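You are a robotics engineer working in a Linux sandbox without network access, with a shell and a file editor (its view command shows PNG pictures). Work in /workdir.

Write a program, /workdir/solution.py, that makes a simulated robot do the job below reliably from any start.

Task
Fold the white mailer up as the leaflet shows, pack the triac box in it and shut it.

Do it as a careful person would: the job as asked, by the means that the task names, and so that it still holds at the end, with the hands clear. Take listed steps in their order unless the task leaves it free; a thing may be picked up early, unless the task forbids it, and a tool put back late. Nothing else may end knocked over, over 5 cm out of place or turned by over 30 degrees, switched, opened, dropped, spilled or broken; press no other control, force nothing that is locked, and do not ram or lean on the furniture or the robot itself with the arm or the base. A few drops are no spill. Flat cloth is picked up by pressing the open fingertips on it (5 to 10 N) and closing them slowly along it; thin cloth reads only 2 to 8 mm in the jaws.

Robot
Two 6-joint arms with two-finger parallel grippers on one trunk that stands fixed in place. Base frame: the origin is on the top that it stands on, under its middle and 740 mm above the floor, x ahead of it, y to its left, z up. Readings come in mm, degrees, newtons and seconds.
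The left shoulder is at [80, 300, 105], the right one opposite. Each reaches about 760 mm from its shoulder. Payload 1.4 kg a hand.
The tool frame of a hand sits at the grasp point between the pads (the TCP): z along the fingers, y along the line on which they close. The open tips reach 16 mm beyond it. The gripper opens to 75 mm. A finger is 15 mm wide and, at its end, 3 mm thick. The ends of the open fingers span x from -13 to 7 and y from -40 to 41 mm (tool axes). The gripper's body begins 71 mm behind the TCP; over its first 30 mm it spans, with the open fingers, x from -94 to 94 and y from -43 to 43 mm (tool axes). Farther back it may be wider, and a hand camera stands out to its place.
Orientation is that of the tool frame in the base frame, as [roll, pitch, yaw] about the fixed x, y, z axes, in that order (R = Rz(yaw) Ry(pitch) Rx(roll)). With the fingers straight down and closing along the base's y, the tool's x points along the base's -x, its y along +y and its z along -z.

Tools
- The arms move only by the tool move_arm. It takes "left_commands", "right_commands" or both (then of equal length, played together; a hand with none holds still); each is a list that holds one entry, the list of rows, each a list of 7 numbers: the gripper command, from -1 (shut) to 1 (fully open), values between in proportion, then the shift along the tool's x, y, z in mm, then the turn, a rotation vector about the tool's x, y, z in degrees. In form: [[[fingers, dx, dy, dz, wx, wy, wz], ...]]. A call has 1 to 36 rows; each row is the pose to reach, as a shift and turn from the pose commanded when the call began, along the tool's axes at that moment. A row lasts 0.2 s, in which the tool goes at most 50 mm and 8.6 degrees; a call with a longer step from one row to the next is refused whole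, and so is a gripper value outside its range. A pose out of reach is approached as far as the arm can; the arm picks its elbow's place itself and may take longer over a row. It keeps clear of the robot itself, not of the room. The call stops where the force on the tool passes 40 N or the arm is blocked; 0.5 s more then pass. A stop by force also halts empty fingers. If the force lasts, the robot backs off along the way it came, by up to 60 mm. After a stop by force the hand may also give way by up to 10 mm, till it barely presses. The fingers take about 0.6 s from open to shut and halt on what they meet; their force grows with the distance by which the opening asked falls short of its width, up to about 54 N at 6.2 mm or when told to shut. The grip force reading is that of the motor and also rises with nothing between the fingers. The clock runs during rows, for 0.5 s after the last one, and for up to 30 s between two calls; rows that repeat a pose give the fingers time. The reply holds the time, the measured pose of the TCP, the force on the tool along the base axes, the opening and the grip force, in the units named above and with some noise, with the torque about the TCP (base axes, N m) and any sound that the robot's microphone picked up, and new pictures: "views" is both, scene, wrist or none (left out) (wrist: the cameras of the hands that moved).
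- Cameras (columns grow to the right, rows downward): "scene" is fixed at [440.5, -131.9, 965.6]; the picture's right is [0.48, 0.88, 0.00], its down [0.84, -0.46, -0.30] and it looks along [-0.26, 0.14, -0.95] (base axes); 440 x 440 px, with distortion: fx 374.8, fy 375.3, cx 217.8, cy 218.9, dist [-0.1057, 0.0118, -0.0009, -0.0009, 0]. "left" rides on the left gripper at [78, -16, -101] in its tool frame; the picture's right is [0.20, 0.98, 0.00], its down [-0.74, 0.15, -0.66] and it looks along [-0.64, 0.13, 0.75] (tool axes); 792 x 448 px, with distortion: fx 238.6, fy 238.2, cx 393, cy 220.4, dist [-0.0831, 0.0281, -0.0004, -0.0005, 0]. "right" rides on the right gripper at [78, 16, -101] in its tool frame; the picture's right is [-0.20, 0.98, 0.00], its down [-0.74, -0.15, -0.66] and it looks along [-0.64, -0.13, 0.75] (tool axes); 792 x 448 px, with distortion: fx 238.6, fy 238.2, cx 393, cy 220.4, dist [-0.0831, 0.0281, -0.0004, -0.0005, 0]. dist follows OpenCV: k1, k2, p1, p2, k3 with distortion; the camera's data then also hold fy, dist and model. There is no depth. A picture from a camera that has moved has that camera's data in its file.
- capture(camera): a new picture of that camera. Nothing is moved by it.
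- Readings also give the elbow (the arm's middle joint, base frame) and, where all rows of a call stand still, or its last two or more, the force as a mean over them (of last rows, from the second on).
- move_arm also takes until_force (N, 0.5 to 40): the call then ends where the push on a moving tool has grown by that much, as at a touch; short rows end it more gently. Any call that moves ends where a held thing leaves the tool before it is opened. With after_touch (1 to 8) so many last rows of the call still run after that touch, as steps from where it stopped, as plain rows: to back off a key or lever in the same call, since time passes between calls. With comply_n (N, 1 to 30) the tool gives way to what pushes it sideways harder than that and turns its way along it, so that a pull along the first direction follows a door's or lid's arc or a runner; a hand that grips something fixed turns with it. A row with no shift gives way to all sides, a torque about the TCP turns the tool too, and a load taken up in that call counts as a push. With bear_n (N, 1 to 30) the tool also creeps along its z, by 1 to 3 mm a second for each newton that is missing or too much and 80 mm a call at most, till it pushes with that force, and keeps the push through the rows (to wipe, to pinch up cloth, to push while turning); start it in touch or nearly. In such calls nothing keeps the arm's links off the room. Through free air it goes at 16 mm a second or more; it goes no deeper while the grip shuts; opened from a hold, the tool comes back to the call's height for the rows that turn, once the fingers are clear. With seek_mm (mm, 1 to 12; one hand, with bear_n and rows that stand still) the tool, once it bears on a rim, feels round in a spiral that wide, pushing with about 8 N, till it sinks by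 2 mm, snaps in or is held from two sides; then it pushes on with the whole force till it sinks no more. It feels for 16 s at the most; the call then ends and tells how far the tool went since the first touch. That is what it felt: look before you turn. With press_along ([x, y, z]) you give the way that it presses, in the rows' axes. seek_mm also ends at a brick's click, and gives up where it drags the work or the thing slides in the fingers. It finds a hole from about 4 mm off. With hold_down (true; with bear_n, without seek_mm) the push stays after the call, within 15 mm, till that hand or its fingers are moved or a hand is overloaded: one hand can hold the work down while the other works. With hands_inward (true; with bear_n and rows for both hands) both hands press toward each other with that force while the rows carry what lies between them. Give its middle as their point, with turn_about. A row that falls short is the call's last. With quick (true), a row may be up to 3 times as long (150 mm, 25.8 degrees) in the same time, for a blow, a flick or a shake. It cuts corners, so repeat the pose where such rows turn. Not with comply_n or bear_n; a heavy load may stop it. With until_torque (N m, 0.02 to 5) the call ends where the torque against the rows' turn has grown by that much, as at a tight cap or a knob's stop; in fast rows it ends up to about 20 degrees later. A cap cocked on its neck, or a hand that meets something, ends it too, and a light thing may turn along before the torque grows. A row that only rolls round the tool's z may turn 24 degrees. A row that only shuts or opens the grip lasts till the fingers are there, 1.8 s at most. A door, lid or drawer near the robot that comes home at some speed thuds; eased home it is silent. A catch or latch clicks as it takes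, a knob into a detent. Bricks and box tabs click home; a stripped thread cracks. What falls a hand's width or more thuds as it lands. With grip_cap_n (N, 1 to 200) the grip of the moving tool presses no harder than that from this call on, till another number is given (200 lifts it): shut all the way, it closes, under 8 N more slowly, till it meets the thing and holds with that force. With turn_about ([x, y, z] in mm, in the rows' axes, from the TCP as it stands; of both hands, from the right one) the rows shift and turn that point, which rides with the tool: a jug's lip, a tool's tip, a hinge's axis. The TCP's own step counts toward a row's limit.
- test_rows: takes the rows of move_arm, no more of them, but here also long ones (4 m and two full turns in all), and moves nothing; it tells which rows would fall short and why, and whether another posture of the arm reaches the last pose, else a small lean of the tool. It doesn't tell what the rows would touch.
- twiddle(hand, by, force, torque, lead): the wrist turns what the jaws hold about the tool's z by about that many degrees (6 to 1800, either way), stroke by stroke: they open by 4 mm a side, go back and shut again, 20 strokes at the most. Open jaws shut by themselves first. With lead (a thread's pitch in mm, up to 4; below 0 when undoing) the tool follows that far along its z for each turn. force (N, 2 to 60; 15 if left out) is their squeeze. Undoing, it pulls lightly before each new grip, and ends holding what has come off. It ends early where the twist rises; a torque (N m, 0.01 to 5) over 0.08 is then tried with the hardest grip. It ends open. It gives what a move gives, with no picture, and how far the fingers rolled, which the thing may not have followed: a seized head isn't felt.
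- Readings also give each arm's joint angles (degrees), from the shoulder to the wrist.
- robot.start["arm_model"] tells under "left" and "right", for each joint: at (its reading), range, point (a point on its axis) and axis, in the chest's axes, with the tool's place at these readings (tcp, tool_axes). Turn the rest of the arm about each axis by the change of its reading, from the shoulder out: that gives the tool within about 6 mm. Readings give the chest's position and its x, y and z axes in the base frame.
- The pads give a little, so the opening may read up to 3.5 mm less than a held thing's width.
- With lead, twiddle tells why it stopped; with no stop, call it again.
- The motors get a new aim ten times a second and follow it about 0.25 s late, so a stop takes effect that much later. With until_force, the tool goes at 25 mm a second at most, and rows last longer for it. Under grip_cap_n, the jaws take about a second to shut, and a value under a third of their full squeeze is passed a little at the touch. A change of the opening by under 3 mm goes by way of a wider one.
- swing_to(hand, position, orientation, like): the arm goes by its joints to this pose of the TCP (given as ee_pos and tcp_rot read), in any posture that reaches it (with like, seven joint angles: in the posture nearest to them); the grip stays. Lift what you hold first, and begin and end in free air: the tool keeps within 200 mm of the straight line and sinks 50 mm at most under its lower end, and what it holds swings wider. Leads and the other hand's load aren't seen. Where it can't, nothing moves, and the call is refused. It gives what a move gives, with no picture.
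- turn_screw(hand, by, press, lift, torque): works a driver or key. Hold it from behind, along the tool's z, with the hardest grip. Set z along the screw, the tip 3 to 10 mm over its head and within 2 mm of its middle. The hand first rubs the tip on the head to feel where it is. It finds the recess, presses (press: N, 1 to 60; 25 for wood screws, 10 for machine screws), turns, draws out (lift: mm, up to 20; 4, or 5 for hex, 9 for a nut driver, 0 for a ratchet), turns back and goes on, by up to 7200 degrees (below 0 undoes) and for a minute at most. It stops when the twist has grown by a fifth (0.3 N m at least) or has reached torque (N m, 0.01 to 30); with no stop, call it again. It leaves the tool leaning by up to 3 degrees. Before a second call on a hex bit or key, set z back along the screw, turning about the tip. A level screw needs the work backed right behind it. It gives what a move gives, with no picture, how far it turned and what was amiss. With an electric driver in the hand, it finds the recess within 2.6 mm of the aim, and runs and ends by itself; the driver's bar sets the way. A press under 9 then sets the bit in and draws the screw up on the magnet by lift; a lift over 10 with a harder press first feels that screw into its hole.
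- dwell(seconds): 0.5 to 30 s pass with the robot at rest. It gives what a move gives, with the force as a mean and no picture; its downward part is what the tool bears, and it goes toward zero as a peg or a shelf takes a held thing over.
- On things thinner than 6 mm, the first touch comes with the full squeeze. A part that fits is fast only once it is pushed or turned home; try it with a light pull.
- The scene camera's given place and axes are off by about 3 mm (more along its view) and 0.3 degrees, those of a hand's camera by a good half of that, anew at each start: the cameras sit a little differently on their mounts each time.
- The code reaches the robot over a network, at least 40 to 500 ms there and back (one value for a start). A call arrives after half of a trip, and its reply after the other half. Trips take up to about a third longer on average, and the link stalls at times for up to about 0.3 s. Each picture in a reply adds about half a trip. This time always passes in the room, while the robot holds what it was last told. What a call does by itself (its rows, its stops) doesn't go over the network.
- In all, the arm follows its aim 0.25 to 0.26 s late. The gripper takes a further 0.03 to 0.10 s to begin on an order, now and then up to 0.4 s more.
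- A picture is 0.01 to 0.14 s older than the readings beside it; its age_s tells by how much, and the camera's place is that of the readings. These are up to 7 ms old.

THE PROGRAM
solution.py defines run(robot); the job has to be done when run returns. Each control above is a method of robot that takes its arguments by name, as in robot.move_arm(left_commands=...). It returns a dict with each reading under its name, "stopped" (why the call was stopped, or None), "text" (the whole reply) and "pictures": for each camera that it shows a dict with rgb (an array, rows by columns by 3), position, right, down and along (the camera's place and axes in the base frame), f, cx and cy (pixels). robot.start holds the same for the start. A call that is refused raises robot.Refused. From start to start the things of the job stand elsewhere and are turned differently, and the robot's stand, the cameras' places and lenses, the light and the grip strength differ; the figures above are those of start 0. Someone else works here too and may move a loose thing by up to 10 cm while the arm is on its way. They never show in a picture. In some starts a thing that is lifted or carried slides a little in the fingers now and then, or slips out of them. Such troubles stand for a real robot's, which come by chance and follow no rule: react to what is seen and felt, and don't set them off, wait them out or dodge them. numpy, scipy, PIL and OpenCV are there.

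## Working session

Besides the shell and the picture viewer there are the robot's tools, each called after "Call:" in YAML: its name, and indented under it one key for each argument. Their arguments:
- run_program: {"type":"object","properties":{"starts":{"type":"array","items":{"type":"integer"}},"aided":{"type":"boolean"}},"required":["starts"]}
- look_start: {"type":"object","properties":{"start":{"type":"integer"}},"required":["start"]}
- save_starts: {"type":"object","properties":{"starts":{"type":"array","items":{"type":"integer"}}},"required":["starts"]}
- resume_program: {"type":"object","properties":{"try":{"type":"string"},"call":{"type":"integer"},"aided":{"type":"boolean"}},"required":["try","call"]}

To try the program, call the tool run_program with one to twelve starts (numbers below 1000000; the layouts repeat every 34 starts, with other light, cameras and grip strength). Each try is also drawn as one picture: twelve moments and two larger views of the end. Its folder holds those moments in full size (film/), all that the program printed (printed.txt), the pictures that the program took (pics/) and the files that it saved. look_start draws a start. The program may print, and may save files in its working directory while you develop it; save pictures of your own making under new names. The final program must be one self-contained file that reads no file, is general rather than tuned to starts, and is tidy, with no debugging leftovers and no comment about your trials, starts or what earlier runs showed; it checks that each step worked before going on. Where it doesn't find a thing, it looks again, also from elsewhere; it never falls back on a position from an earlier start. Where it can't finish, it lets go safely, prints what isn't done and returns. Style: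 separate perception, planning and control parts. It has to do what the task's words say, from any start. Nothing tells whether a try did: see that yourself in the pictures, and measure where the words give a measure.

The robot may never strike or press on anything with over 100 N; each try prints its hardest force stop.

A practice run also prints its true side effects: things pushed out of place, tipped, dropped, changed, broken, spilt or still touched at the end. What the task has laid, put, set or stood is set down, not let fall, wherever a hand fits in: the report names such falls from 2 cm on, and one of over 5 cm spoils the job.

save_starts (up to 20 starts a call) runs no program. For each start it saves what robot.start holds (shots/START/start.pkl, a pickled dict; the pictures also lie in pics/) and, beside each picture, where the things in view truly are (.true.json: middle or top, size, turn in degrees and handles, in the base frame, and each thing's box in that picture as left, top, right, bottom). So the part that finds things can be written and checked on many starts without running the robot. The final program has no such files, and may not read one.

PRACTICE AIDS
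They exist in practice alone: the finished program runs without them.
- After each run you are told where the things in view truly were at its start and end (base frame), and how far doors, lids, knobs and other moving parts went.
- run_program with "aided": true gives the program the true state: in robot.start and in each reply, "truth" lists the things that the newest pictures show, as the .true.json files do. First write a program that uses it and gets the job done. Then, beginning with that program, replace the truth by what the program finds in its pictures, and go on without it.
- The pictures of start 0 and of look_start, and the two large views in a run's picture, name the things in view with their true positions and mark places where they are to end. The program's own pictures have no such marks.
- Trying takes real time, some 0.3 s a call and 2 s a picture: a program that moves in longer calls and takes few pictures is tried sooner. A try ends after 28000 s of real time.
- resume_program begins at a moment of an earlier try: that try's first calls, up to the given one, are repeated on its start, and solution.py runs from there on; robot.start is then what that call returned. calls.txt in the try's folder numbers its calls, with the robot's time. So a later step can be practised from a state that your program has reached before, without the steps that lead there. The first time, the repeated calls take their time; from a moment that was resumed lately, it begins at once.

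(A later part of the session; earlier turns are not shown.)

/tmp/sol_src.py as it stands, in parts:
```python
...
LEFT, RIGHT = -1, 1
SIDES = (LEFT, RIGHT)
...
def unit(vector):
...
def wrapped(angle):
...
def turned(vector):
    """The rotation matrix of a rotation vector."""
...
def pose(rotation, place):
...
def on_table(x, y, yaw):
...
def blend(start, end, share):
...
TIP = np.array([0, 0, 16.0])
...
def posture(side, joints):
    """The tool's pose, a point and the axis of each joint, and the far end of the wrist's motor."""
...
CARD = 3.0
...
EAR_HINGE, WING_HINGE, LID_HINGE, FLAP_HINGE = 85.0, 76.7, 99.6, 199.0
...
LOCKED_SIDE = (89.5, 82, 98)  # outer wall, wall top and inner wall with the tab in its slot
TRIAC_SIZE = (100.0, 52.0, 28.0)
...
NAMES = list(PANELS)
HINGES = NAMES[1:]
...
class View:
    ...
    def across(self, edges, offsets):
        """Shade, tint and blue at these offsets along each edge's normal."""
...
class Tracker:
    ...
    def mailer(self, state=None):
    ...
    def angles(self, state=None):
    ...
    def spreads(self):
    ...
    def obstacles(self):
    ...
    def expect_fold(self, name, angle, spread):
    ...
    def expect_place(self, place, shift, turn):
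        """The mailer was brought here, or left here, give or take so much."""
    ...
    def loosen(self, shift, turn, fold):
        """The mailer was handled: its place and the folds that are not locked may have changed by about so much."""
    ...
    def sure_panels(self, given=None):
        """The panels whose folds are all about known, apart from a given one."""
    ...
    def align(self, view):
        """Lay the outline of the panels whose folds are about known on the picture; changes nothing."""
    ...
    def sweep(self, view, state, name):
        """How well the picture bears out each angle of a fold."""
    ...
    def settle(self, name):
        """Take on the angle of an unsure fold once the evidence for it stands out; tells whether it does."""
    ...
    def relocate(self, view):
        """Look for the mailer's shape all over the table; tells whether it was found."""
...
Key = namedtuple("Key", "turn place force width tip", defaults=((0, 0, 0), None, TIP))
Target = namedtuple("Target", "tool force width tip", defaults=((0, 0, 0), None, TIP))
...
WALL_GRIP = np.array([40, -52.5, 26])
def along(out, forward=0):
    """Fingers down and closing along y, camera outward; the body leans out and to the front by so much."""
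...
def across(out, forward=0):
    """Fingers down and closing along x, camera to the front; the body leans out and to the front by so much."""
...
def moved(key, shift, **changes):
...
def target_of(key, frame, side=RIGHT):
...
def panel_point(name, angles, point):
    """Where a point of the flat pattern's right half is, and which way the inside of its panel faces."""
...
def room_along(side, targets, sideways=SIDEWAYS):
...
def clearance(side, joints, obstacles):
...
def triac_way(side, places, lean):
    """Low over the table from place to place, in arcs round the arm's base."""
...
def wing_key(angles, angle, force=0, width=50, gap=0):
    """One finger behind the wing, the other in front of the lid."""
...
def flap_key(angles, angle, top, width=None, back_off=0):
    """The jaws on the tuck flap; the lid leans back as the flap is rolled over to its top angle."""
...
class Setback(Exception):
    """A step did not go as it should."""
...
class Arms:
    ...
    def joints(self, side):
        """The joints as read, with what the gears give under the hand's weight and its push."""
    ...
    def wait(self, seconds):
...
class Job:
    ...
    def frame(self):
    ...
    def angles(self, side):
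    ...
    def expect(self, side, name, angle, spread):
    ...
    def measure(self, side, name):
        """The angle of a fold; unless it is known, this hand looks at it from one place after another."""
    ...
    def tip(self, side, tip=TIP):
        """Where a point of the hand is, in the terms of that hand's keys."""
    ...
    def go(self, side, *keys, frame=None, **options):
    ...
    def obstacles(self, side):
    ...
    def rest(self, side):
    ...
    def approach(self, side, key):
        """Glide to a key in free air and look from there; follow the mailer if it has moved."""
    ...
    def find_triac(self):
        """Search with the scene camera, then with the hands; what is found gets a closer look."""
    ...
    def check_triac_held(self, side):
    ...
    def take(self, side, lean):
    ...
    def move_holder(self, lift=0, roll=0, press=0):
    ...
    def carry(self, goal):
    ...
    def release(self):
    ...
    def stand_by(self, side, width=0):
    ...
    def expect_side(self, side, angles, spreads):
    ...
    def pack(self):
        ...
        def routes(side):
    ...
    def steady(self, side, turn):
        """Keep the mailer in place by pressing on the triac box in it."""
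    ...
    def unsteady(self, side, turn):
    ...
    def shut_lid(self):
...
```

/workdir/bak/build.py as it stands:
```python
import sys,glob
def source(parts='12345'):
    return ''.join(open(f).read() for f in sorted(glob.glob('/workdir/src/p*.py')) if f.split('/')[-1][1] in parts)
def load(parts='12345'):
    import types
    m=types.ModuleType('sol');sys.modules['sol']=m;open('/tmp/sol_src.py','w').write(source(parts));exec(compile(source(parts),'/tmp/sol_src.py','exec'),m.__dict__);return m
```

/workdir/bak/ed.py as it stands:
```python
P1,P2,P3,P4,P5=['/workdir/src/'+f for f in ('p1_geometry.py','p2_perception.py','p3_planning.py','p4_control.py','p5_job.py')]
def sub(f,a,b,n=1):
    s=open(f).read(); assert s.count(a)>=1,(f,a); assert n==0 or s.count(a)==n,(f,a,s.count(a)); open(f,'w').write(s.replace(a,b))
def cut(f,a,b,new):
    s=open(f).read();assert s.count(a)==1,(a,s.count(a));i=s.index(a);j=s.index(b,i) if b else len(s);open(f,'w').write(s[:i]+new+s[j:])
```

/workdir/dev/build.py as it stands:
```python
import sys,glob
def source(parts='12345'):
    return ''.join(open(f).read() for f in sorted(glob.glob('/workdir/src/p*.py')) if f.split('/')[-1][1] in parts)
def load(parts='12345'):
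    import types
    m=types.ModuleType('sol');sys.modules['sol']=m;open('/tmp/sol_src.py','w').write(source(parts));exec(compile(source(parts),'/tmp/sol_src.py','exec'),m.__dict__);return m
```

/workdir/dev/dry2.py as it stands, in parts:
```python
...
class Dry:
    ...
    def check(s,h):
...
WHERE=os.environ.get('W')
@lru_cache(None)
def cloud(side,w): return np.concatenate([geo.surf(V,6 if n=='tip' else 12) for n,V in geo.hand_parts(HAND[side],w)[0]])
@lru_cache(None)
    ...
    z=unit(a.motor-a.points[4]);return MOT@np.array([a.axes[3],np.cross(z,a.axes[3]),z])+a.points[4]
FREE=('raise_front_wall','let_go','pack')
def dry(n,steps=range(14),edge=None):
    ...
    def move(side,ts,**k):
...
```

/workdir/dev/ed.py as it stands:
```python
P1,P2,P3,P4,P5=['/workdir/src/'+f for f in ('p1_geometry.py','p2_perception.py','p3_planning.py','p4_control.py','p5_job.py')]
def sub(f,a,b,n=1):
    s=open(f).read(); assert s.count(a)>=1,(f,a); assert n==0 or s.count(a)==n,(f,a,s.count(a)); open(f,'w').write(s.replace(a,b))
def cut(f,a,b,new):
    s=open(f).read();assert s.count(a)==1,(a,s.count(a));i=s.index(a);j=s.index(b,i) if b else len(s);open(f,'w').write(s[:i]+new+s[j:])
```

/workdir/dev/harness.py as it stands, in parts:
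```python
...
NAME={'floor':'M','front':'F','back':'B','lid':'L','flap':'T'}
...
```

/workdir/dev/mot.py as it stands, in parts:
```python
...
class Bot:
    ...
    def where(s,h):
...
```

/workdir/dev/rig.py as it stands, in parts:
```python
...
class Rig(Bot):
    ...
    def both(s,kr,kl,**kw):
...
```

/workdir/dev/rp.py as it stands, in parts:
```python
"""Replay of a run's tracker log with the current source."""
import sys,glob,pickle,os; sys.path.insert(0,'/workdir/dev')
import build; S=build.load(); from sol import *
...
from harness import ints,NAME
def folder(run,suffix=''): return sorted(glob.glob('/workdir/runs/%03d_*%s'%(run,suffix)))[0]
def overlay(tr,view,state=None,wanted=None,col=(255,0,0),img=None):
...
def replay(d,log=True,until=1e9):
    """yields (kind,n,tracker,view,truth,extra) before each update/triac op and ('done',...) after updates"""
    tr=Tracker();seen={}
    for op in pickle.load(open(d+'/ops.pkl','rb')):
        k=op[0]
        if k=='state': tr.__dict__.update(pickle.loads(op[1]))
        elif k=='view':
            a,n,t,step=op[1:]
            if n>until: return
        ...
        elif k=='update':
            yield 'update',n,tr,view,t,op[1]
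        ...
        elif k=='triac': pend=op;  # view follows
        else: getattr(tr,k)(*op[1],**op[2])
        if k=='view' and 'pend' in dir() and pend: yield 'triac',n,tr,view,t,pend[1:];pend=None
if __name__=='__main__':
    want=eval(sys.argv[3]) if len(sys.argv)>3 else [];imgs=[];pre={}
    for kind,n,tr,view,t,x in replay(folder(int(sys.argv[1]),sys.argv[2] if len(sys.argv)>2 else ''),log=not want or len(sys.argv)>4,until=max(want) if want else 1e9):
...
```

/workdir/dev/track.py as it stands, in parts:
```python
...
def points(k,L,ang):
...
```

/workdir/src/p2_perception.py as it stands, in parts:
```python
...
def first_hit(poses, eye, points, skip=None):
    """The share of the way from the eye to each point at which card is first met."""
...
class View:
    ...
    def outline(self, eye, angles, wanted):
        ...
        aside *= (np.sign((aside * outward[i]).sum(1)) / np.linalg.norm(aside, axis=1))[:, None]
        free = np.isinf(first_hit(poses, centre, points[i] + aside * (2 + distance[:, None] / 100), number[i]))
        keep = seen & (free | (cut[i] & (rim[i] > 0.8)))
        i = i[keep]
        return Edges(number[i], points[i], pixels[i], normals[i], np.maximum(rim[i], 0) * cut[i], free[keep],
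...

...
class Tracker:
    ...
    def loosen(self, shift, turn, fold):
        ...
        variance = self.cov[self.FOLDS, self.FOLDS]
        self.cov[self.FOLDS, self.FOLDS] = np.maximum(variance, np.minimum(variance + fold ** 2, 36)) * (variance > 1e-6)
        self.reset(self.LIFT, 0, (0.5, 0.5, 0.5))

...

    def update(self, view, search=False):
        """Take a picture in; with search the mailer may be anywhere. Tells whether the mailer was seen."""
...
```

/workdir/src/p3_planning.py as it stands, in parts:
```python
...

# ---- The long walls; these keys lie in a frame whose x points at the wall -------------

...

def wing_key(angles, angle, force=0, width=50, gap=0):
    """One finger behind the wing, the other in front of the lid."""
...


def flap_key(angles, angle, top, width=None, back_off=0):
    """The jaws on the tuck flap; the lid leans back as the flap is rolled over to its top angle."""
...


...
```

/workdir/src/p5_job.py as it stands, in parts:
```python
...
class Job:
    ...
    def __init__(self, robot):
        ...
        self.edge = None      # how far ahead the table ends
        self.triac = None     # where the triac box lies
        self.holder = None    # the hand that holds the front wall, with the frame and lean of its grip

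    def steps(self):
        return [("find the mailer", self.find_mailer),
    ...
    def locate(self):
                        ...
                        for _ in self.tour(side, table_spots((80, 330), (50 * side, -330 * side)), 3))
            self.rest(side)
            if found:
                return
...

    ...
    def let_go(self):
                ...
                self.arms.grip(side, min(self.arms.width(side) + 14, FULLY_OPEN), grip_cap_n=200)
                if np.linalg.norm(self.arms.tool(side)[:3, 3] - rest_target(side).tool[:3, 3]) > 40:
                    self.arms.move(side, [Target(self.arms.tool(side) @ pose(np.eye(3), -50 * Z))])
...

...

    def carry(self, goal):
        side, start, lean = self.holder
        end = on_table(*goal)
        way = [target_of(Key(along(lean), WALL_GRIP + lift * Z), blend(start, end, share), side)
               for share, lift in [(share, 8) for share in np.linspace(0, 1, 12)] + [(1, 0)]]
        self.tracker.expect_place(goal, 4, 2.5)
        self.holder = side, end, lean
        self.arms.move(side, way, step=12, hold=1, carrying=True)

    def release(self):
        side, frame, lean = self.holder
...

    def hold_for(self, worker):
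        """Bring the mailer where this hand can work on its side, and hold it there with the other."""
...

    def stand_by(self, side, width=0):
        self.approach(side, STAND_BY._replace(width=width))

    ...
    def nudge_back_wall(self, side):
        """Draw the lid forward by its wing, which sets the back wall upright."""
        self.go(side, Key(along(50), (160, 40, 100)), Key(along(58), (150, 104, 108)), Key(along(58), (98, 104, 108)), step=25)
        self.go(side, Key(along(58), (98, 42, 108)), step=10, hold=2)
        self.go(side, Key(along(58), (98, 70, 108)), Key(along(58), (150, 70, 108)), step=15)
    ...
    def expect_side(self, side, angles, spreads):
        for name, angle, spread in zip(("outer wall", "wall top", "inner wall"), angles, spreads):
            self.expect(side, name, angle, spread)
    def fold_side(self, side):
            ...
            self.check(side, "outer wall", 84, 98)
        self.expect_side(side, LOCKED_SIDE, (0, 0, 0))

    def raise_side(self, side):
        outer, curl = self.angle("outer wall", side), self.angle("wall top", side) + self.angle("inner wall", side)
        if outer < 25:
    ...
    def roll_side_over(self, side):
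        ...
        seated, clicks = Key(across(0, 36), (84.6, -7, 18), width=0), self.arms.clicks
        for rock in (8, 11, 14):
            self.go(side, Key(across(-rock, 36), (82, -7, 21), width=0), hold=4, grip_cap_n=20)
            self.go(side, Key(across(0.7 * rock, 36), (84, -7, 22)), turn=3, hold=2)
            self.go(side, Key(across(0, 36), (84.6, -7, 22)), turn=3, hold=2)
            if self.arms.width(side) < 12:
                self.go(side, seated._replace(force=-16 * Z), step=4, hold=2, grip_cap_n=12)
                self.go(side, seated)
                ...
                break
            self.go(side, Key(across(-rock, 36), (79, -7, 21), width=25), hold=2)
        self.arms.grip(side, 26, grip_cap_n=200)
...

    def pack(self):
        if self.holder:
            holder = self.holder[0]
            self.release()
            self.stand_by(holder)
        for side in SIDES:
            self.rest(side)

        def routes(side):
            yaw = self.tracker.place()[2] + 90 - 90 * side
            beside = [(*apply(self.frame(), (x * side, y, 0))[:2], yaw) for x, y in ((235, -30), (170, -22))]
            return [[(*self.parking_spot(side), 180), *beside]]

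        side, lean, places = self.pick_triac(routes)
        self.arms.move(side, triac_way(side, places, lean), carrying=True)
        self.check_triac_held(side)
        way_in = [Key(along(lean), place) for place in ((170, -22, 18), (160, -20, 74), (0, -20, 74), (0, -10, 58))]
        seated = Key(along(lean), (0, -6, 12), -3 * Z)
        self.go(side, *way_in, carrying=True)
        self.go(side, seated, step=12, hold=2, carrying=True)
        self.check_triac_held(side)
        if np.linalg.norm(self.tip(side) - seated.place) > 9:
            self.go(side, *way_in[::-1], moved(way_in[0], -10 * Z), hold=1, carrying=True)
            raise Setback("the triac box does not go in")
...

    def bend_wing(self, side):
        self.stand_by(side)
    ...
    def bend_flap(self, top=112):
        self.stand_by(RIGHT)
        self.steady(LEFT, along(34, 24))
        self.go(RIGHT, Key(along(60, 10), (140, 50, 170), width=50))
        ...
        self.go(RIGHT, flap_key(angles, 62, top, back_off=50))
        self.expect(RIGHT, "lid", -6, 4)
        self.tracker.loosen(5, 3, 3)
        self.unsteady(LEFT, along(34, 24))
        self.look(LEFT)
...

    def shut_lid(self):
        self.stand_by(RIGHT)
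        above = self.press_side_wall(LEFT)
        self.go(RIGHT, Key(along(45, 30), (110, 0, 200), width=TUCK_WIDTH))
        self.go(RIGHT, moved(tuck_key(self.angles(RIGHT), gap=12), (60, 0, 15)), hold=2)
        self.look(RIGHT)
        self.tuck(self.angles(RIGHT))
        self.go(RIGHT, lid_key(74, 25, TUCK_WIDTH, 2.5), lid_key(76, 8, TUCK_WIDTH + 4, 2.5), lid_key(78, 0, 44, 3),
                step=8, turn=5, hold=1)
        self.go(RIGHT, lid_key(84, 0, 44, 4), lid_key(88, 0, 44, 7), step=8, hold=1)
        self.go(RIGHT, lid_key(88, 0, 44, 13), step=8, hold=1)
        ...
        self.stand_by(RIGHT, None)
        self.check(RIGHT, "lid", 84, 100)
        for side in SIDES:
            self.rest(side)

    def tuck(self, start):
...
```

```bash
cd /workdir && export OMP_NUM_THREADS=1; python dev/rp.py 50 start9 "[402,404,410,421]" 1 | tail -12
```

```text
 11 #402 R ok 82/70/0 e-2,2,0 lbe-11 rbe-10
 11 #404 R NO 123/57/11 e-2,2,0 lbe-11 rbe-10
 11 #404 R? NO 120/51/11 e-2,2,0 lbe-11 rbe-10
 11 #406 R ok 119/62/8 e-2,2,0 lbe-11 rbe-9
 11 #408 R NO 100/48/10 e-2,2,0 lbe-11 rbe-9
 11 #408 R? NO 102/49/10 e-2,2,0 lbe-11 rbe-9
 11 #410 R NO 135/67/12 e-2,2,0 B+8 lbe-11 rbe-9
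 11 #410 R? NO 133/65/12 e-2,2,0 B+8 lbe-11 rbe-9
 12 #414 R ok 77/71/0 e-2,2,0 lbe-11 rbe-9
 12 #416 L ok 82/59/0 e-1,2,0 lbe-10 rbe-9
 12 #421 R NO 36/43/23 e-1,2,0 B+8 lbe-10
 12 #421 R? NO 0/0/0 e-1,2,0 B+8 lbe-10
```

View /workdir/v/o.png

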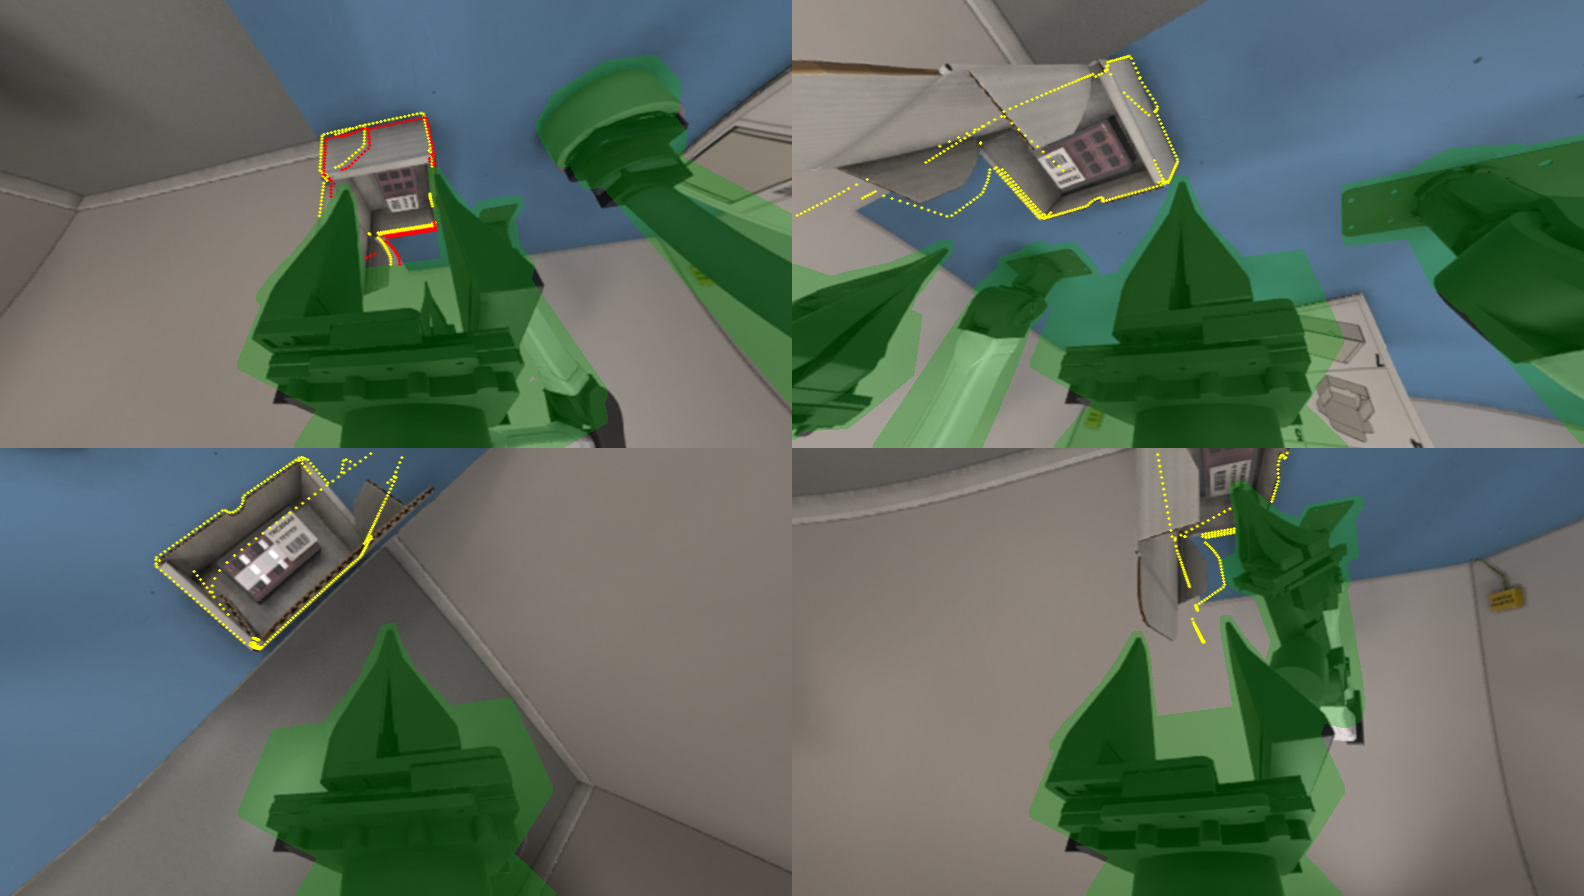

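```bash
cd /workdir && cat > dev/t_track.py <<'E'
"""t_track.py glob  - replay statistics"""
import sys,time; sys.path.insert(0,'/workdir/dev')
from rp import *
from multiprocessing import Pool
def one(d):
    no=0;n=0;big=[];errs=[];t0=time.time();last=None
    for kind,k,tr,view,t,x in replay(d,log=False):
        if kind!='done' or k==last: continue
        n+=1;no+=not x;last=k if x else None
        if k<15: continue
        A=tr.angles();sp=tr.spreads()
        for m in HINGES:
            if m in t['fresh'] and sp[m]<6 and not ('ear' in m and A[m.split()[0]+' outer wall']>60):
                e=A[m]-t[m];errs.append(abs(e))
                if abs(e)>7: big.append((NAME[m],k,round(e)))
    g={}
    for m,k,e in big: g.setdefault(m,[]).append((k,e))
    return '%s n%d no%d mean%.2f big%d %.0fs %s'%(d.split('/')[-1],n,no,np.mean(errs),len(big),time.time()-t0,' '.join('%s#%d-%d:%+d(%d)'%(m,v[0][0],v[-1][0],max((e for _,e in v),key=abs),len(v)) for m,v in g.items()))
if __name__=='__main__':
    with Pool(2) as p:
        for r in p.imap(one,sorted(sum([glob.glob('/workdir/runs/'+a) for a in sys.argv[1:]],[]))): print(r,flush=True)
E
export OMP_NUM_THREADS=1; time python dev/t_track.py "050_*"
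```

```text
050_start13 n93 no0 mean0.85 big8 28s rw#409-435:-13(8)
050_start22 n96 no0 mean0.85 big2 29s lfe#143-146:+14(2)
050_start27 n90 no0 mean1.00 big2 23s L#431-431:-7(1) li#431-431:+7(1)
050_start33 n86 no0 mean0.76 big0 22s 
050_start37 n81 no0 mean0.79 big4 22s rw#396-403:-14(4)
050_start4 n93 no0 mean0.78 big14 24s L#416-459:-9(8) lt#446-459:-8(3) li#446-459:+9(3)
050_start6 n84 no0 mean0.84 big5 22s lbe#84-92:+8(3) lt#421-421:-12(1) li#421-421:+13(1)
050_start9 n102 no8 mean0.86 big9 26s B#69-421:+8(5) lfe#123-130:-10(3) rw#224-224:+8(1)
real	1m42.158s
user	3m13.127s
sys	0m1.540s
```

```bash
cd /workdir && export OMP_NUM_THREADS=1; python dev/rp.py 50 start13 1000 2>/dev/null | head -0; python dev/rp.py 50 start13 | awk '$1>=11 && $1<=12'; python dev/rp.py 50 start37 | awk '$1>=11'; python dev/rp.py 50 start13 "[407,409,411,413]"
```

```text
 11 #383 R ok 114/76/0 e-4,-5,-1 rbe-10
 11 #385 L ok 109/82/0 e-4,-5,-1 rbe-10
 11 #390 R ok 114/82/0 e-5,-5,-1 rbe-10
 11 #403 R ok 126/83/0 e-5,-5,-1 rbe-12
 11 #405 R ok 104/64/0 e-4,-5,-1 rbe-13
 11 #407 R ok 155/62/0 e-4,-5,-1 rbe-13
 11 #409 R ok 182/74/1 e-3,-5,-1 rw-12
 12 #412 R ok 108/69/0 e-4,-5,-1 rbe-13 rw-12
 12 #414 L ok 108/82/0 e-5,-5,-1 rbe-13 rw-12
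 12 #419 R ok 84/69/0 e-4,-5,-1 rw-12
 12 #428 L ok 112/74/0 e-4,-4,-2 rbe-14 rw-12
 12 #431 R ok 136/68/0 e-3,-4,-2 rbe-16 rw-13
 11 #335 R ok 109/82/0 e3,-5,-1
 11 #337 L ok 116/73/0 e3,-5,-1 lbe-14
 11 #342 R ok 104/83/0 e3,-5,-1 lbe-14
 11 #355 R ok 105/90/0 e2,-7,-2 lbe-14 rw+17?
 11 #357 R ok 111/71/0 e2,-7,-1 lbe-14 rw+17?
 11 #359 R ok 153/80/2 e1,-7,-1 lbe-14
 11 #369 L ok 199/81/2 e4,-7,-1 lbe-9
 11 #372 R ok 121/73/0 e3,-8,-1 lbe-9 rbe-5
 11 #375 R ok 123/72/0 e3,-8,-1 lbe-9 rbe-5
 11 #377 L ok 106/71/0 e3,-7,-1 lbe-9 rbe-5
 11 #381 R ok 120/84/0 e3,-8,-1 lbe-9 rbe-5
 11 #394 R ok 107/77/0 e-1,-10,-2 lbe-9 rbe-6 rw+9?
 11 #396 R ok 113/63/0 e0,-10,-2 lbe-9 rbe-6 rw-14
 11 #398 R ok 201/61/0 e0,-10,-1 lbe-9 rbe-6 rw-13
 11 #400 R ok 159/74/1 e0,-10,-1 lbe-9 rbe-7 rw-12
 11 #403 R ok 137/79/3 e0,-10,-1 lbe-9 rw-12
```

View /workdir/v/o.png

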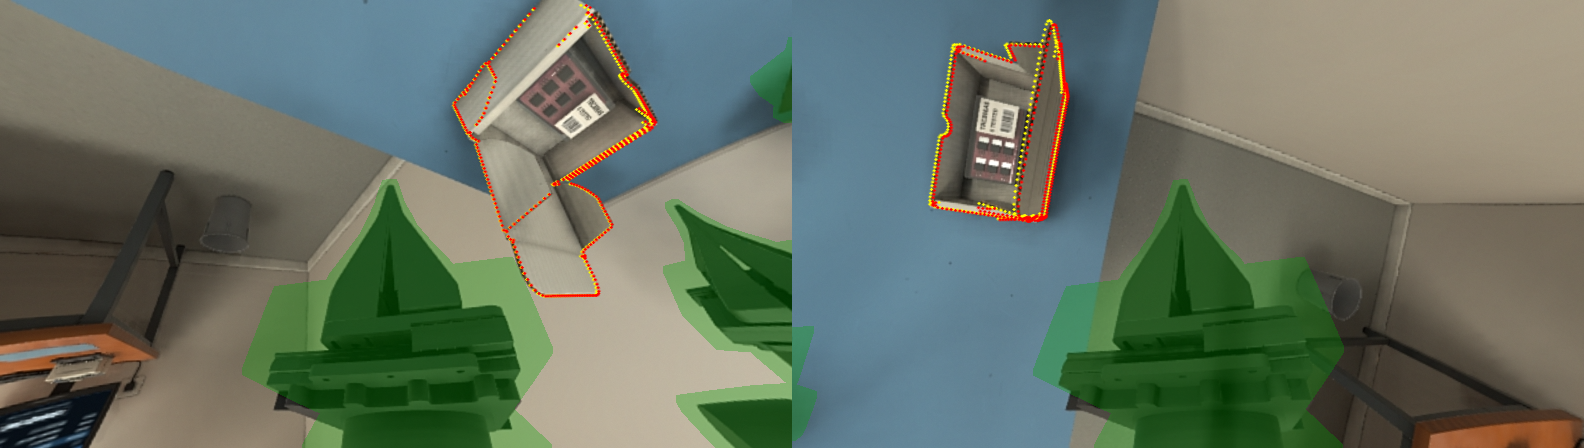

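```bash
cd /workdir && python - <<'E'
import sys; sys.path.insert(0,'/workdir/dev')
from ed import *
cut(P2,'    def update(self, view, search=False):',None,'''    def best_alignment(self, view):
        """Where the picture fits poorly, the folds may have changed more than was expected."""
        def merit(fit):
            return fit.share - 3 * fit.on_table

        first = self.align(view)
        if merit(first[2]) < 0.65:
            before = self.mean.copy(), self.cov.copy()
            self.loosen(3, 2, 8)
            second = self.align(view)
            if merit(second[2]) > merit(first[2]) + 0.1 and second[2].matched > first[2].matched:
                return second
            self.mean, self.cov = before
        return first

    def update(self, view, search=False):
        """Take a picture in; with search the mailer may be anywhere. Tells whether the mailer was seen."""
        before = self.mean.copy(), self.cov.copy()
        if not search or self.relocate(view):
            mean, cov, fit = self.best_alignment(view)
            self.fit = fit
            if fit.matched > 20 and fit.share > 0.4 and fit.on_table < 0.1:
                for name in HINGES:
                    if self.spreads()[name] > self.UNSURE and self.sure_panels(name)[NAMES.index(name)]:
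                        self.evidence[name] = self.evidence[name] + self.sweep(view, mean, name)
                        if self.settle(name):
                            mean, cov, fit = self.align(view)
                self.mean, self.cov = mean, cov
                return True
        self.mean, self.cov = before
        return False
''')
sub(P2,"np.minimum(variance + fold ** 2, 36)","np.minimum(variance + fold ** 2, 64)")
sub('/workdir/dev/rp.py',"        else: getattr(tr,k)(*op[1],**op[2])","""        else:
            getattr(tr,k)(*op[1],**op[2])
            if k=='expect_fold' and 'outer' in op[1][0] and op[1][2]==0:
                for e in (' front ear',' back ear'): tr.expect_fold(op[1][0].split()[0]+e,89.5,0)""")
E
export OMP_NUM_THREADS=1; time python dev/t_track.py "050_*"
```

```text
050_start13 n93 no0 mean0.83 big8 33s rw#409-435:-12(8)
050_start22 n96 no0 mean1.29 big13 33s lfe#146-146:+13(1) rw#418-478:-37(12)
050_start27 n90 no0 mean0.97 big2 27s L#431-431:-7(1) li#431-431:+7(1)
050_start33 n86 no0 mean0.76 big0 26s 
050_start37 n81 no0 mean0.79 big4 26s rw#396-403:-14(4)
050_start4 n93 no0 mean0.80 big14 31s L#416-459:-11(8) lt#446-459:-8(3) li#446-459:+9(3)
050_start6 n84 no0 mean0.82 big3 30s lbe#92-92:+8(1) lt#421-421:-12(1) li#421-421:+13(1)
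050_start9 n98 no0 mean0.89 big5 40s B#69-69:+7(1) lfe#123-130:-10(3) rw#224-224:+8(1)
real	2m11.556s
user	4m2.340s
sys	0m1.233s
```

```bash
cd /workdir && export OMP_NUM_THREADS=1; python dev/rp.py 50 start22 | awk '$1>=11 && $1<=12'; python dev/rp.py 50 start22 "[416,418,420,422]"
```

```text
 11 #396 R ok 104/74/0 e7,1,0
 11 #398 L ok 106/79/0 e7,1,0
 11 #403 R ok 106/79/0 e6,0,0
 11 #416 R ok 115/88/0 e6,0,0
 11 #418 R ok 120/80/0 e6,0,0 rw-37
 11 #420 R ok 160/70/1 e6,-1,0 rw-37
 12 #422 R ok 103/65/0 e6,-1,0 rw-37
 12 #424 L ok 111/79/0 e5,0,0 rw-37
 12 #429 R ok 95/75/0 e5,0,0 rw-37
 12 #438 L ok 108/71/0 e5,1,-1 rw-37
 12 #441 R ok 148/74/0 e6,0,0 rw-37
```

View /workdir/v/o.png

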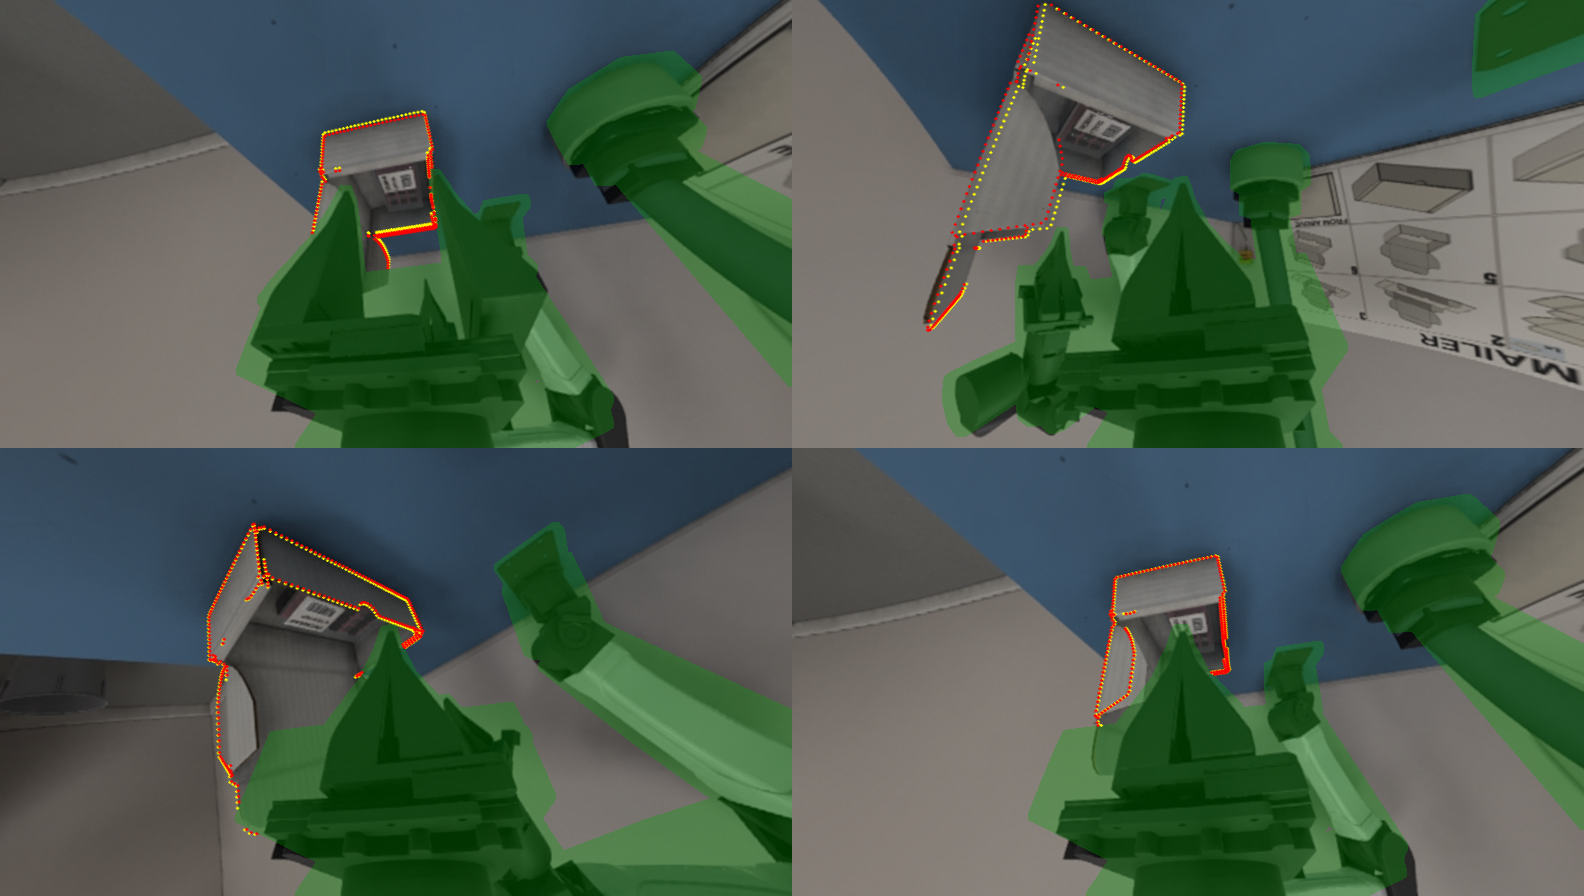

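```bash
cd /workdir && cp src/p2_perception.py /tmp/p2.bak && python - <<'E'
import sys; sys.path.insert(0,'/workdir/dev')
from ed import *
sub(P2,'''        free = np.isinf(first_hit(poses, centre, points[i] + aside * (2 + distance[:, None] / 100), number[i]))
        keep = seen & (free | (cut[i] & (rim[i] > 0.8)))
''','''        behind = first_hit(poses, centre, points[i] + aside * (2 + distance[:, None] / 100), number[i])
        free = (behind - 1) * distance > np.where(cut[i], 25, 1e9)
        keep = seen & (free | (cut[i] & (rim[i] > 0.8)))
''')
E
export OMP_NUM_THREADS=1; time python dev/t_track.py "050_*" "048_*"
```

```text
048_start12 n129 no69 mean3.31 big321 62s lt#204-417:+10(87) li#204-417:-9(71) rw#208-208:+8(1) rt#286-418:+10(62) ri#286-418:-9(50) L#307-383:+15(50)
048_start17 n89 no9 mean2.34 big161 38s lt#209-396:+9(46) li#209-396:-8(41) rt#299-396:+11(28) ri#299-396:-10(25) F#331-331:+7(2) L#347-391:+14(12) lw#347-374:-20(5) rw#369-391:-8(2)
048_start37 n60 no24 mean0.32 big0 34s 
048_start4 n74 no4 mean1.82 big106 24s lt#195-334:+9(33) li#195-334:-8(31) rt#277-334:+9(16) ri#277-334:-8(16) L#298-301:+10(5) lw#298-301:+9(5)
048_start6 n101 no10 mean2.89 big199 35s lt#202-439:+9(53) li#202-433:-8(48) rt#286-467:+11(44) ri#286-467:-10(34) L#372-463:-10(3) T#372-467:+48(17)
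048_start9 n134 no69 mean1.49 big72 50s lt#224-338:+10(29) li#224-338:-9(29) rt#312-338:+9(9) ri#312-334:-8(5)
050_start13 n93 no0 mean0.82 big8 28s rw#409-435:-12(8)
050_start22 n96 no0 mean0.87 big2 27s lfe#143-146:+11(2)
050_start27 n90 no0 mean0.95 big2 27s L#431-431:-7(1) li#431-431:+7(1)
050_start33 n86 no0 mean0.77 big0 23s 
050_start37 n81 no0 mean0.72 big0 22s 
050_start4 n93 no0 mean0.77 big14 23s L#416-459:-11(8) lt#446-459:-8(3) li#446-459:+9(3)
050_start6 n84 no0 mean0.80 big4 22s lbe#87-92:+8(2) lt#421-421:-12(1) li#421-421:+13(1)
050_start9 n98 no0 mean0.89 big6 28s B#69-69:+7(1) lfe#121-130:-9(4) rw#224-224:+9(1)
real	3m55.873s
user	7m16.042s
sys	0m2.300s
```

```bash
cd /workdir && python - <<'E'
import sys; sys.path.insert(0,'/workdir/dev')
from ed import *
# ---- planning
sub(P3,'''@lru_cache
def view_postures''','''def way_out(side, joints, obstacles):
    """The targets that draw the hand back from what it is near: along its fingers, or else more upward."""
    tool = posture(side, joints).tool
    if clearance(side, joints, obstacles) > 30 and tool[2, 3] > 70:
        return []
    backed = [[Target(pose(tool[:3, :3], tool[:3, 3] + 50 * unit(up * Z - tool[:3, 2])))] for up in (0, 1, 100)]
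    return max(backed, key=lambda targets: min(room_along(side, targets), 10))


@lru_cache
def view_postures''')
sub(P3,'''# ---- The long walls;''','''# ---- Carrying the mailer by its front wall ---------------------------------------------

def work_place(edge, worker):
    """Where the mailer lies, its lid away from the robot, for this hand to work on its side."""
    return np.array([min(255, edge - 50), 43 * worker - 13, 270])


def carry_way(side, lean, start, end):
    return [target_of(Key(along(lean), WALL_GRIP + lift * Z), blend(start, end, share), side)
            for share, lift in [(share, 8) for share in np.linspace(0, 1, 12)] + [(1, 0)]]


def best_carrier(start, end, preferred):
    """The hand and its lean with the most room for carrying the mailer from one frame to another."""
    def merit(choice):
        return min(room_along(choice[0], carry_way(*choice, start, end)), 25) + 10 * (choice[0] == preferred)

    return max(((side, lean) for side in SIDES for lean in (30, 15)), key=merit)


# ---- The long walls;''')
cut(P3,'def wing_key(','def flap_key(','''def wing_key(angles, angle, force=0, width=50, gap=0, radius=28):
    """The front finger pushes the wing round; the other stays behind the lid, so that they can pinch both."""
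    yaw = np.interp(angle, (30, 90), (22, 0))
    gap += 1.2 + 9 * np.tan(np.radians(max(0, yaw + 10 - angle)))
    pushed = np.interp(angle, (0, 10, 50, 100), (0, 1, 1, 0)) * (force > 0)
    angles = {"wing": angle, "lid": angles["lid"] + 3 * pushed, "back": angles["back"] + (91 - angles["back"]) * pushed}
    place, inward = panel_point("wing", angles, (WING_HINGE + radius, LID_HINGE + 38, -gap))
    return Key(turned(-yaw * Z) @ along(65), place, force * inward, width, (-7, width / 2 + 1.2, TIP[2]))


''')
# ---- job
cut(P5,'''                if np.linalg.norm(self.arms.tool(side)[:3, 3] - rest_target''','''                self.rest(side)
            except''','''                self.arms.move(side, way_out(side, self.arms.joints(side), self.tracker.obstacles()))
''')
cut(P5,'    def carry(self, goal):','    def release(self):','''    def carry(self, goal):
        side, start, lean = self.holder
        self.tracker.expect_place(goal, 4, 2.5)
        self.holder = side, on_table(*goal), lean
        self.arms.move(side, carry_way(side, lean, start, on_table(*goal)), step=12, hold=1, carrying=True)

''')
cut(P5,'    def hold_for(self, worker):','    def stand_by(','''    def bring_to(self, worker, shift, turn):
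        """Carry the mailer to where this hand can work on it, unless it lies there within so much."""
        goal = work_place(self.edge, worker)
        for _ in range(4):
            off = self.tracker.place() - goal
            if np.linalg.norm(off[:2]) < shift and abs(wrapped(off[2])) < turn:
                return
            self.take(*best_carrier(self.frame(), on_table(*goal), -worker))
            self.carry(goal)
            self.release()
            self.stand_by(worker)
        raise Setback("the mailer does not come along")

    def hold_for(self, worker):
        """Bring the mailer where this hand can work on its side, and hold it there with the other."""
        self.quarter = 0
        if self.holder and self.holder[0] == worker:
            self.release()
            self.stand_by(worker)
        if not self.holder:
            self.bring_to(worker, 14, 7)
            self.take(-worker, 40)
            self.move_holder(press=8)

''')
sub(P5,'''sets the back wall upright."""
''','''sets the back wall upright."""
        self.stand_by(side)
''')
sub(P5,'''        self.expect_side(side, LOCKED_SIDE, (0, 0, 0))
''','''        self.expect_side(side, LOCKED_SIDE, (0, 0, 0))
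        for ear in ("front ear", "back ear"):
            self.expect(side, ear, LOCKED_SIDE[0], 0)
''')
sub(P5,'''        for rock in (8, 11, 14):
            self.go(side, Key(across(-rock, 36), (82, -7, 21), width=0), hold=4, grip_cap_n=20)
            self.go(side, Key(across(0.7 * rock, 36), (84, -7, 22)), turn=3, hold=2)''','''        for rock in (6, 8, 10, 12):
            self.go(side, Key(across(-8, 36), (82, -7, 21), width=0), hold=4, grip_cap_n=20)
            self.go(side, Key(across(rock, 36), (84, -7, 22)), turn=3, hold=2)''')
sub(P5,"Key(across(-rock, 36), (79, -7, 21), width=25)","Key(across(-8, 36), (79, -7, 21), width=25)")
cut(P5,'    def pack(self):','        def routes(side):','''    def pack(self):
        if self.holder:
            holder = self.holder[0]
            self.release()
            self.stand_by(holder)
        self.bring_to(RIGHT, 25, 10)
        if self.triac is None and not self.feel_triac():
            self.find_triac()
        if self.triac is not None:
            self.put_triac_in()

    def feel_triac(self):
        """Tells whether the triac box lies in the mailer."""
        self.steady(RIGHT, along(22, 22))
        height = self.tip(RIGHT)[2]
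        self.unsteady(RIGHT, along(22, 22))
        return abs(height - CARD - TRIAC_SIZE[2]) < 10

    def put_triac_in(self):
        for side in SIDES:
            self.rest(side)

''')
sub(P5,'''        self.arms.move(side, triac_way(side, places, lean), carrying=True)
        self.check_triac_held(side)
''','''        self.triac = None
        self.arms.move(side, triac_way(side, places, lean), carrying=True)
        self.check_triac_held(side)
''')
sub(P5,"        self.triac = None     # where the triac box lies","        self.triac = None     # where the triac box lies on the table, if that is known")
cut(P5,'    def bend_wing(self, side):','        self.steady(LEFT, along(34, 24))','''    def get_ready(self, side):
        self.stand_by(side)
        self.bring_to(RIGHT, 25, 10)

    def bend_wing(self, side):
        self.get_ready(side)
        first = max(self.angle("wing", side) - 12, 0)
        self.steady(-side, along(22, 22))
        self.approach(side, moved(wing_key(self.angles(side), first, gap=12), (40, 0, 0)))
        angles = self.angles(side)
        self.go(side, wing_key(angles, first, gap=12), wing_key(angles, first, gap=3), step=15)
        self.expect(side, "wing", 98, 25)
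        self.expect(side, "back", 87, 4)
        for pair, force in (((10, 25), 3.6), ((40, 55), 4.4), ((70, 85), 4.4), ((100, 115), 4.4)):
            if pair[0] > first:
                self.go(side, *(wing_key(angles, angle, force) for angle in pair), step=10, hold=1)
        self.go(side, wing_key(angles, 130, 3.5, 36), wing_key(angles, 145, 2, 26, radius=24), step=10, hold=1)
        self.go(side, wing_key(angles, 175, 0, 8, radius=24)._replace(width=0), hold=4, grip_cap_n=15)
        self.arms.wait(5)
        back = [wing_key(angles, angle, 0, width, gap, radius)
                for angle, width, gap, radius in ((150, 26, 0, 24), (125, 34, 0, 19), (90, 40, 3, 15))]
        self.go(side, *back, step=10, grip_cap_n=200)
        self.go(side, moved(back[-1], (60, 0, 10)))
        self.tracker.loosen(2.5, 2, 3)
        self.unsteady(-side, along(22, 22))
        self.stand_by(side, None)
        self.check(side, "wing", 85, 130)

    def bend_flap(self, top=112):
        self.get_ready(RIGHT)
''')
sub(P5,'''        self.expect(RIGHT, "lid", -6, 4)
''','''        self.expect(RIGHT, "lid", -6, 4)
        self.expect(RIGHT, "back", 86, 4)
''')
sub(P5,'''    def shut_lid(self):
        self.stand_by(RIGHT)
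        above''','''    def shut_lid(self):
        if self.measure(RIGHT, "lid") < 79:
            self.bring_lid_down()
            self.check(RIGHT, "lid", 79, 100)
        for side in SIDES:
            self.rest(side)

    def bring_lid_down(self):
        self.get_ready(RIGHT)
        above''')
sub(P5,'''        self.check(RIGHT, "lid", 84, 100)
        for side in SIDES:
            self.rest(side)
''','')
sub('/workdir/dev/dry2.py',"FREE=('raise_front_wall','let_go','pack')","FREE=('raise_front_wall','let_go','put_triac_in')")
E
export OMP_NUM_THREADS=1; (W=1 python dev/dry2.py "[4]" "range(5,14)" > /tmp/d1 2>&1 & W=1 python dev/dry2.py "[9]" "range(5,14)" > /tmp/d2 2>&1; wait); cat /tmp/d1 /tmp/d2
```

```text
4 calls 650 rows 5567 5 move_holde r.ccam 95@40,-52,26; 5 fold_ear l.wall -4@106,14,70; 6 move_holde r.ccam 95@40,-52,26; 6 roll_side_ l.motor 13@82,-7,21; 6 roll_side_ l.cmotor 20@82,-7,21; 6 roll_side_ l.cpost 8@85,-7,18; 7 ~take l.wall 0@40,-53,76; 7 ~fold_ear r.cam 95@146,-78,38; 7 fold_ear r.cam 96@143,-78,31; 8 roll_side_ r.motor 15@82,-7,21; 8 roll_side_ r.cmotor 15@82,-7,21; 9 release l.wall -2@45,-52,76; 9 pick_triac l.cam 82@320,-15,9; 9 put_triac_ l.cam 83@320,-15,18; 9 put_triac_ l.T 0@170,-22,18; 12 steady l.ccam 99@25,-8,33; 12 bend_flap r.hands 10@45,68,141; 13 ~press_sid l.cam 93@125,-27,96
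9 calls 638 rows 5553 5 move_holde r.ccam 95@40,-52,26; 6 move_holde r.ccam 95@40,-52,26; 6 roll_side_ l.motor 13@82,-7,21; 6 roll_side_ l.cmotor 20@82,-7,21; 6 roll_side_ l.cpost 8@85,-7,18; 7 ~fold_ear r.cam 95@146,-78,38; 7 fold_ear r.cam 96@143,-78,31; 8 roll_side_ r.motor 15@82,-7,21; 8 roll_side_ r.cmotor 15@82,-7,21; 9 put_triac_ l.cam 82@331,-20,18; 9 put_triac_ l.T 0@170,-22,18; 12 steady l.ccam 99@25,-8,33; 12 bend_flap r.hands 10@45,68,141; 13 ~press_sid l.cam 93@125,-27,96
```

```bash
cd /workdir && python - <<'E'
import sys; sys.path.insert(0,'/workdir/dev')
from ed import *
sub(P5,"seated._replace(force=-16 * Z)","seated._replace(force=-12 * Z)")
sub(P5,"((235, -30), (170, -22))","((235, -30), (200, -30))")
sub(P5,"((170, -22, 18), (160, -20, 74), (0, -20, 74)","((200, -30, 18), (185, -28, 74), (0, -20, 74)")
E
export OMP_NUM_THREADS=1; (W=1 python dev/dry2.py "[4,33]" "[6,9]" > /tmp/d1 2>&1 & W=1 python dev/dry2.py "[13,6]" "[6,9]" > /tmp/d2 2>&1; wait); cat /tmp/d1 /tmp/d2
```

```text
4 calls 502 rows 4514 6 move_holde r.ccam 95@40,-52,26; 6 roll_side_ l.motor 13@82,-7,21; 6 roll_side_ l.cmotor 20@82,-7,21; 9 release l.wall -2@45,-52,76; 9 pick_triac l.cam 82@320,-15,9; 9 put_triac_ l.cam 83@320,-15,18
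33 calls 547 rows 4656 6 roll_side_ l.motor 15@82,-7,21; 6 roll_side_ l.cmotor 24@82,-7,21; 9 pick_triac l.cam 82@320,-25,9; 9 put_triac_ l.cam 83@320,-25,18
13 calls 542 rows 4634 6 roll_side_ l.motor 15@82,-7,21; 6 roll_side_ l.cmotor 24@82,-7,21; 9 pick_triac l.cam 82@320,-25,9; 9 put_triac_ l.cam 83@320,-25,18
6 calls 498 rows 4485 6 roll_side_ l.motor 15@82,-7,21; 6 roll_side_ l.cmotor 24@82,-7,21; 9 put_triac_ l.cam 83@320,-25,18
```

```bash
cd /workdir && export OMP_NUM_THREADS=1; (timeout 560 python dev/dry2.py "range(0,34,2)" "range(3)" > /tmp/d1 2>&1 & timeout 560 python dev/dry2.py "range(1,34,2)" "range(3)" > /tmp/d2 2>&1; wait); cat /tmp/d1 /tmp/d2 | sort -n | sed 's/calls [0-9]* rows//' | cut -c1-220
```

```text
0  586 1 ~pick_tria l.wall -19; 1 pick_triac l.wall -18; 1 park_triac l.wall -5; 1 park_triac l.cam 79
1  544 2 drag r.J4 2
2  521 0 ~tour l.wall -53; 2 drag r.J4 3
3  541 1 park_triac l.cam 82
4  461 1 park_triac l.cam 82
5  480 1 park_triac l.cam 82
6  398 
7  473 1 park_triac l.cam 76
8  426 0 ~tour l.wall -104
9  413 
10  452 0 ~tour l.wall -86
11  397 
12  616 1 park_triac l.cam 82
13  618 1 park_triac l.cam 82
14  578 1 park_triac l.cam 82; 2 drag r.J4 4
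15  620 1 ~pick_tria l.wall -17; 1 ~pick_tria l.post 18; 1 pick_triac l.wall -16; 1 pick_triac l.post 17; 1 park_triac l.wall 0; 1 park_triac l.post 18; 1 park_triac l.cam 80; 2 drag r.J4 4
16  402 
17  491 1 park_triac l.cam 82
18  513 1 park_triac l.cam 82
19  577 1 park_triac l.cam 82
20  602 1 park_triac l.cam 82; 2 drag r.J4 2
21  473 1 ~pick_tria l.cam 99; 1 pick_triac l.cam 59; 1 park_triac l.cam 60
22  618 1 park_triac l.cam 82
23  513 1 park_triac l.cam 82; 2 drag l.post 15; 2 drag l.cpost 5
24  543 
25  478 1 ~pick_tria l.wall -17; 1 pick_triac l.wall -15; 1 park_triac l.wall 0; 1 park_triac l.cam 82
26  470 1 ~pick_tria l.wall -20; 1 pick_triac l.wall -18; 1 park_triac l.wall -4; 1 park_triac l.cam 79
27  483 1 ~pick_tria l.wall -8; 1 pick_triac l.wall -7; 1 park_triac l.cam 82
28  296 0 ~tour l.wall -75; 2 SETBACK no slot of the blank is within reach
29  556 
30  488 1 park_triac l.cam 80; 2 drag l.post 18
31  433 1 park_triac r.cam 78
32  473 1 park_triac l.cam 82
33  589 1 park_triac l.cam 82
```

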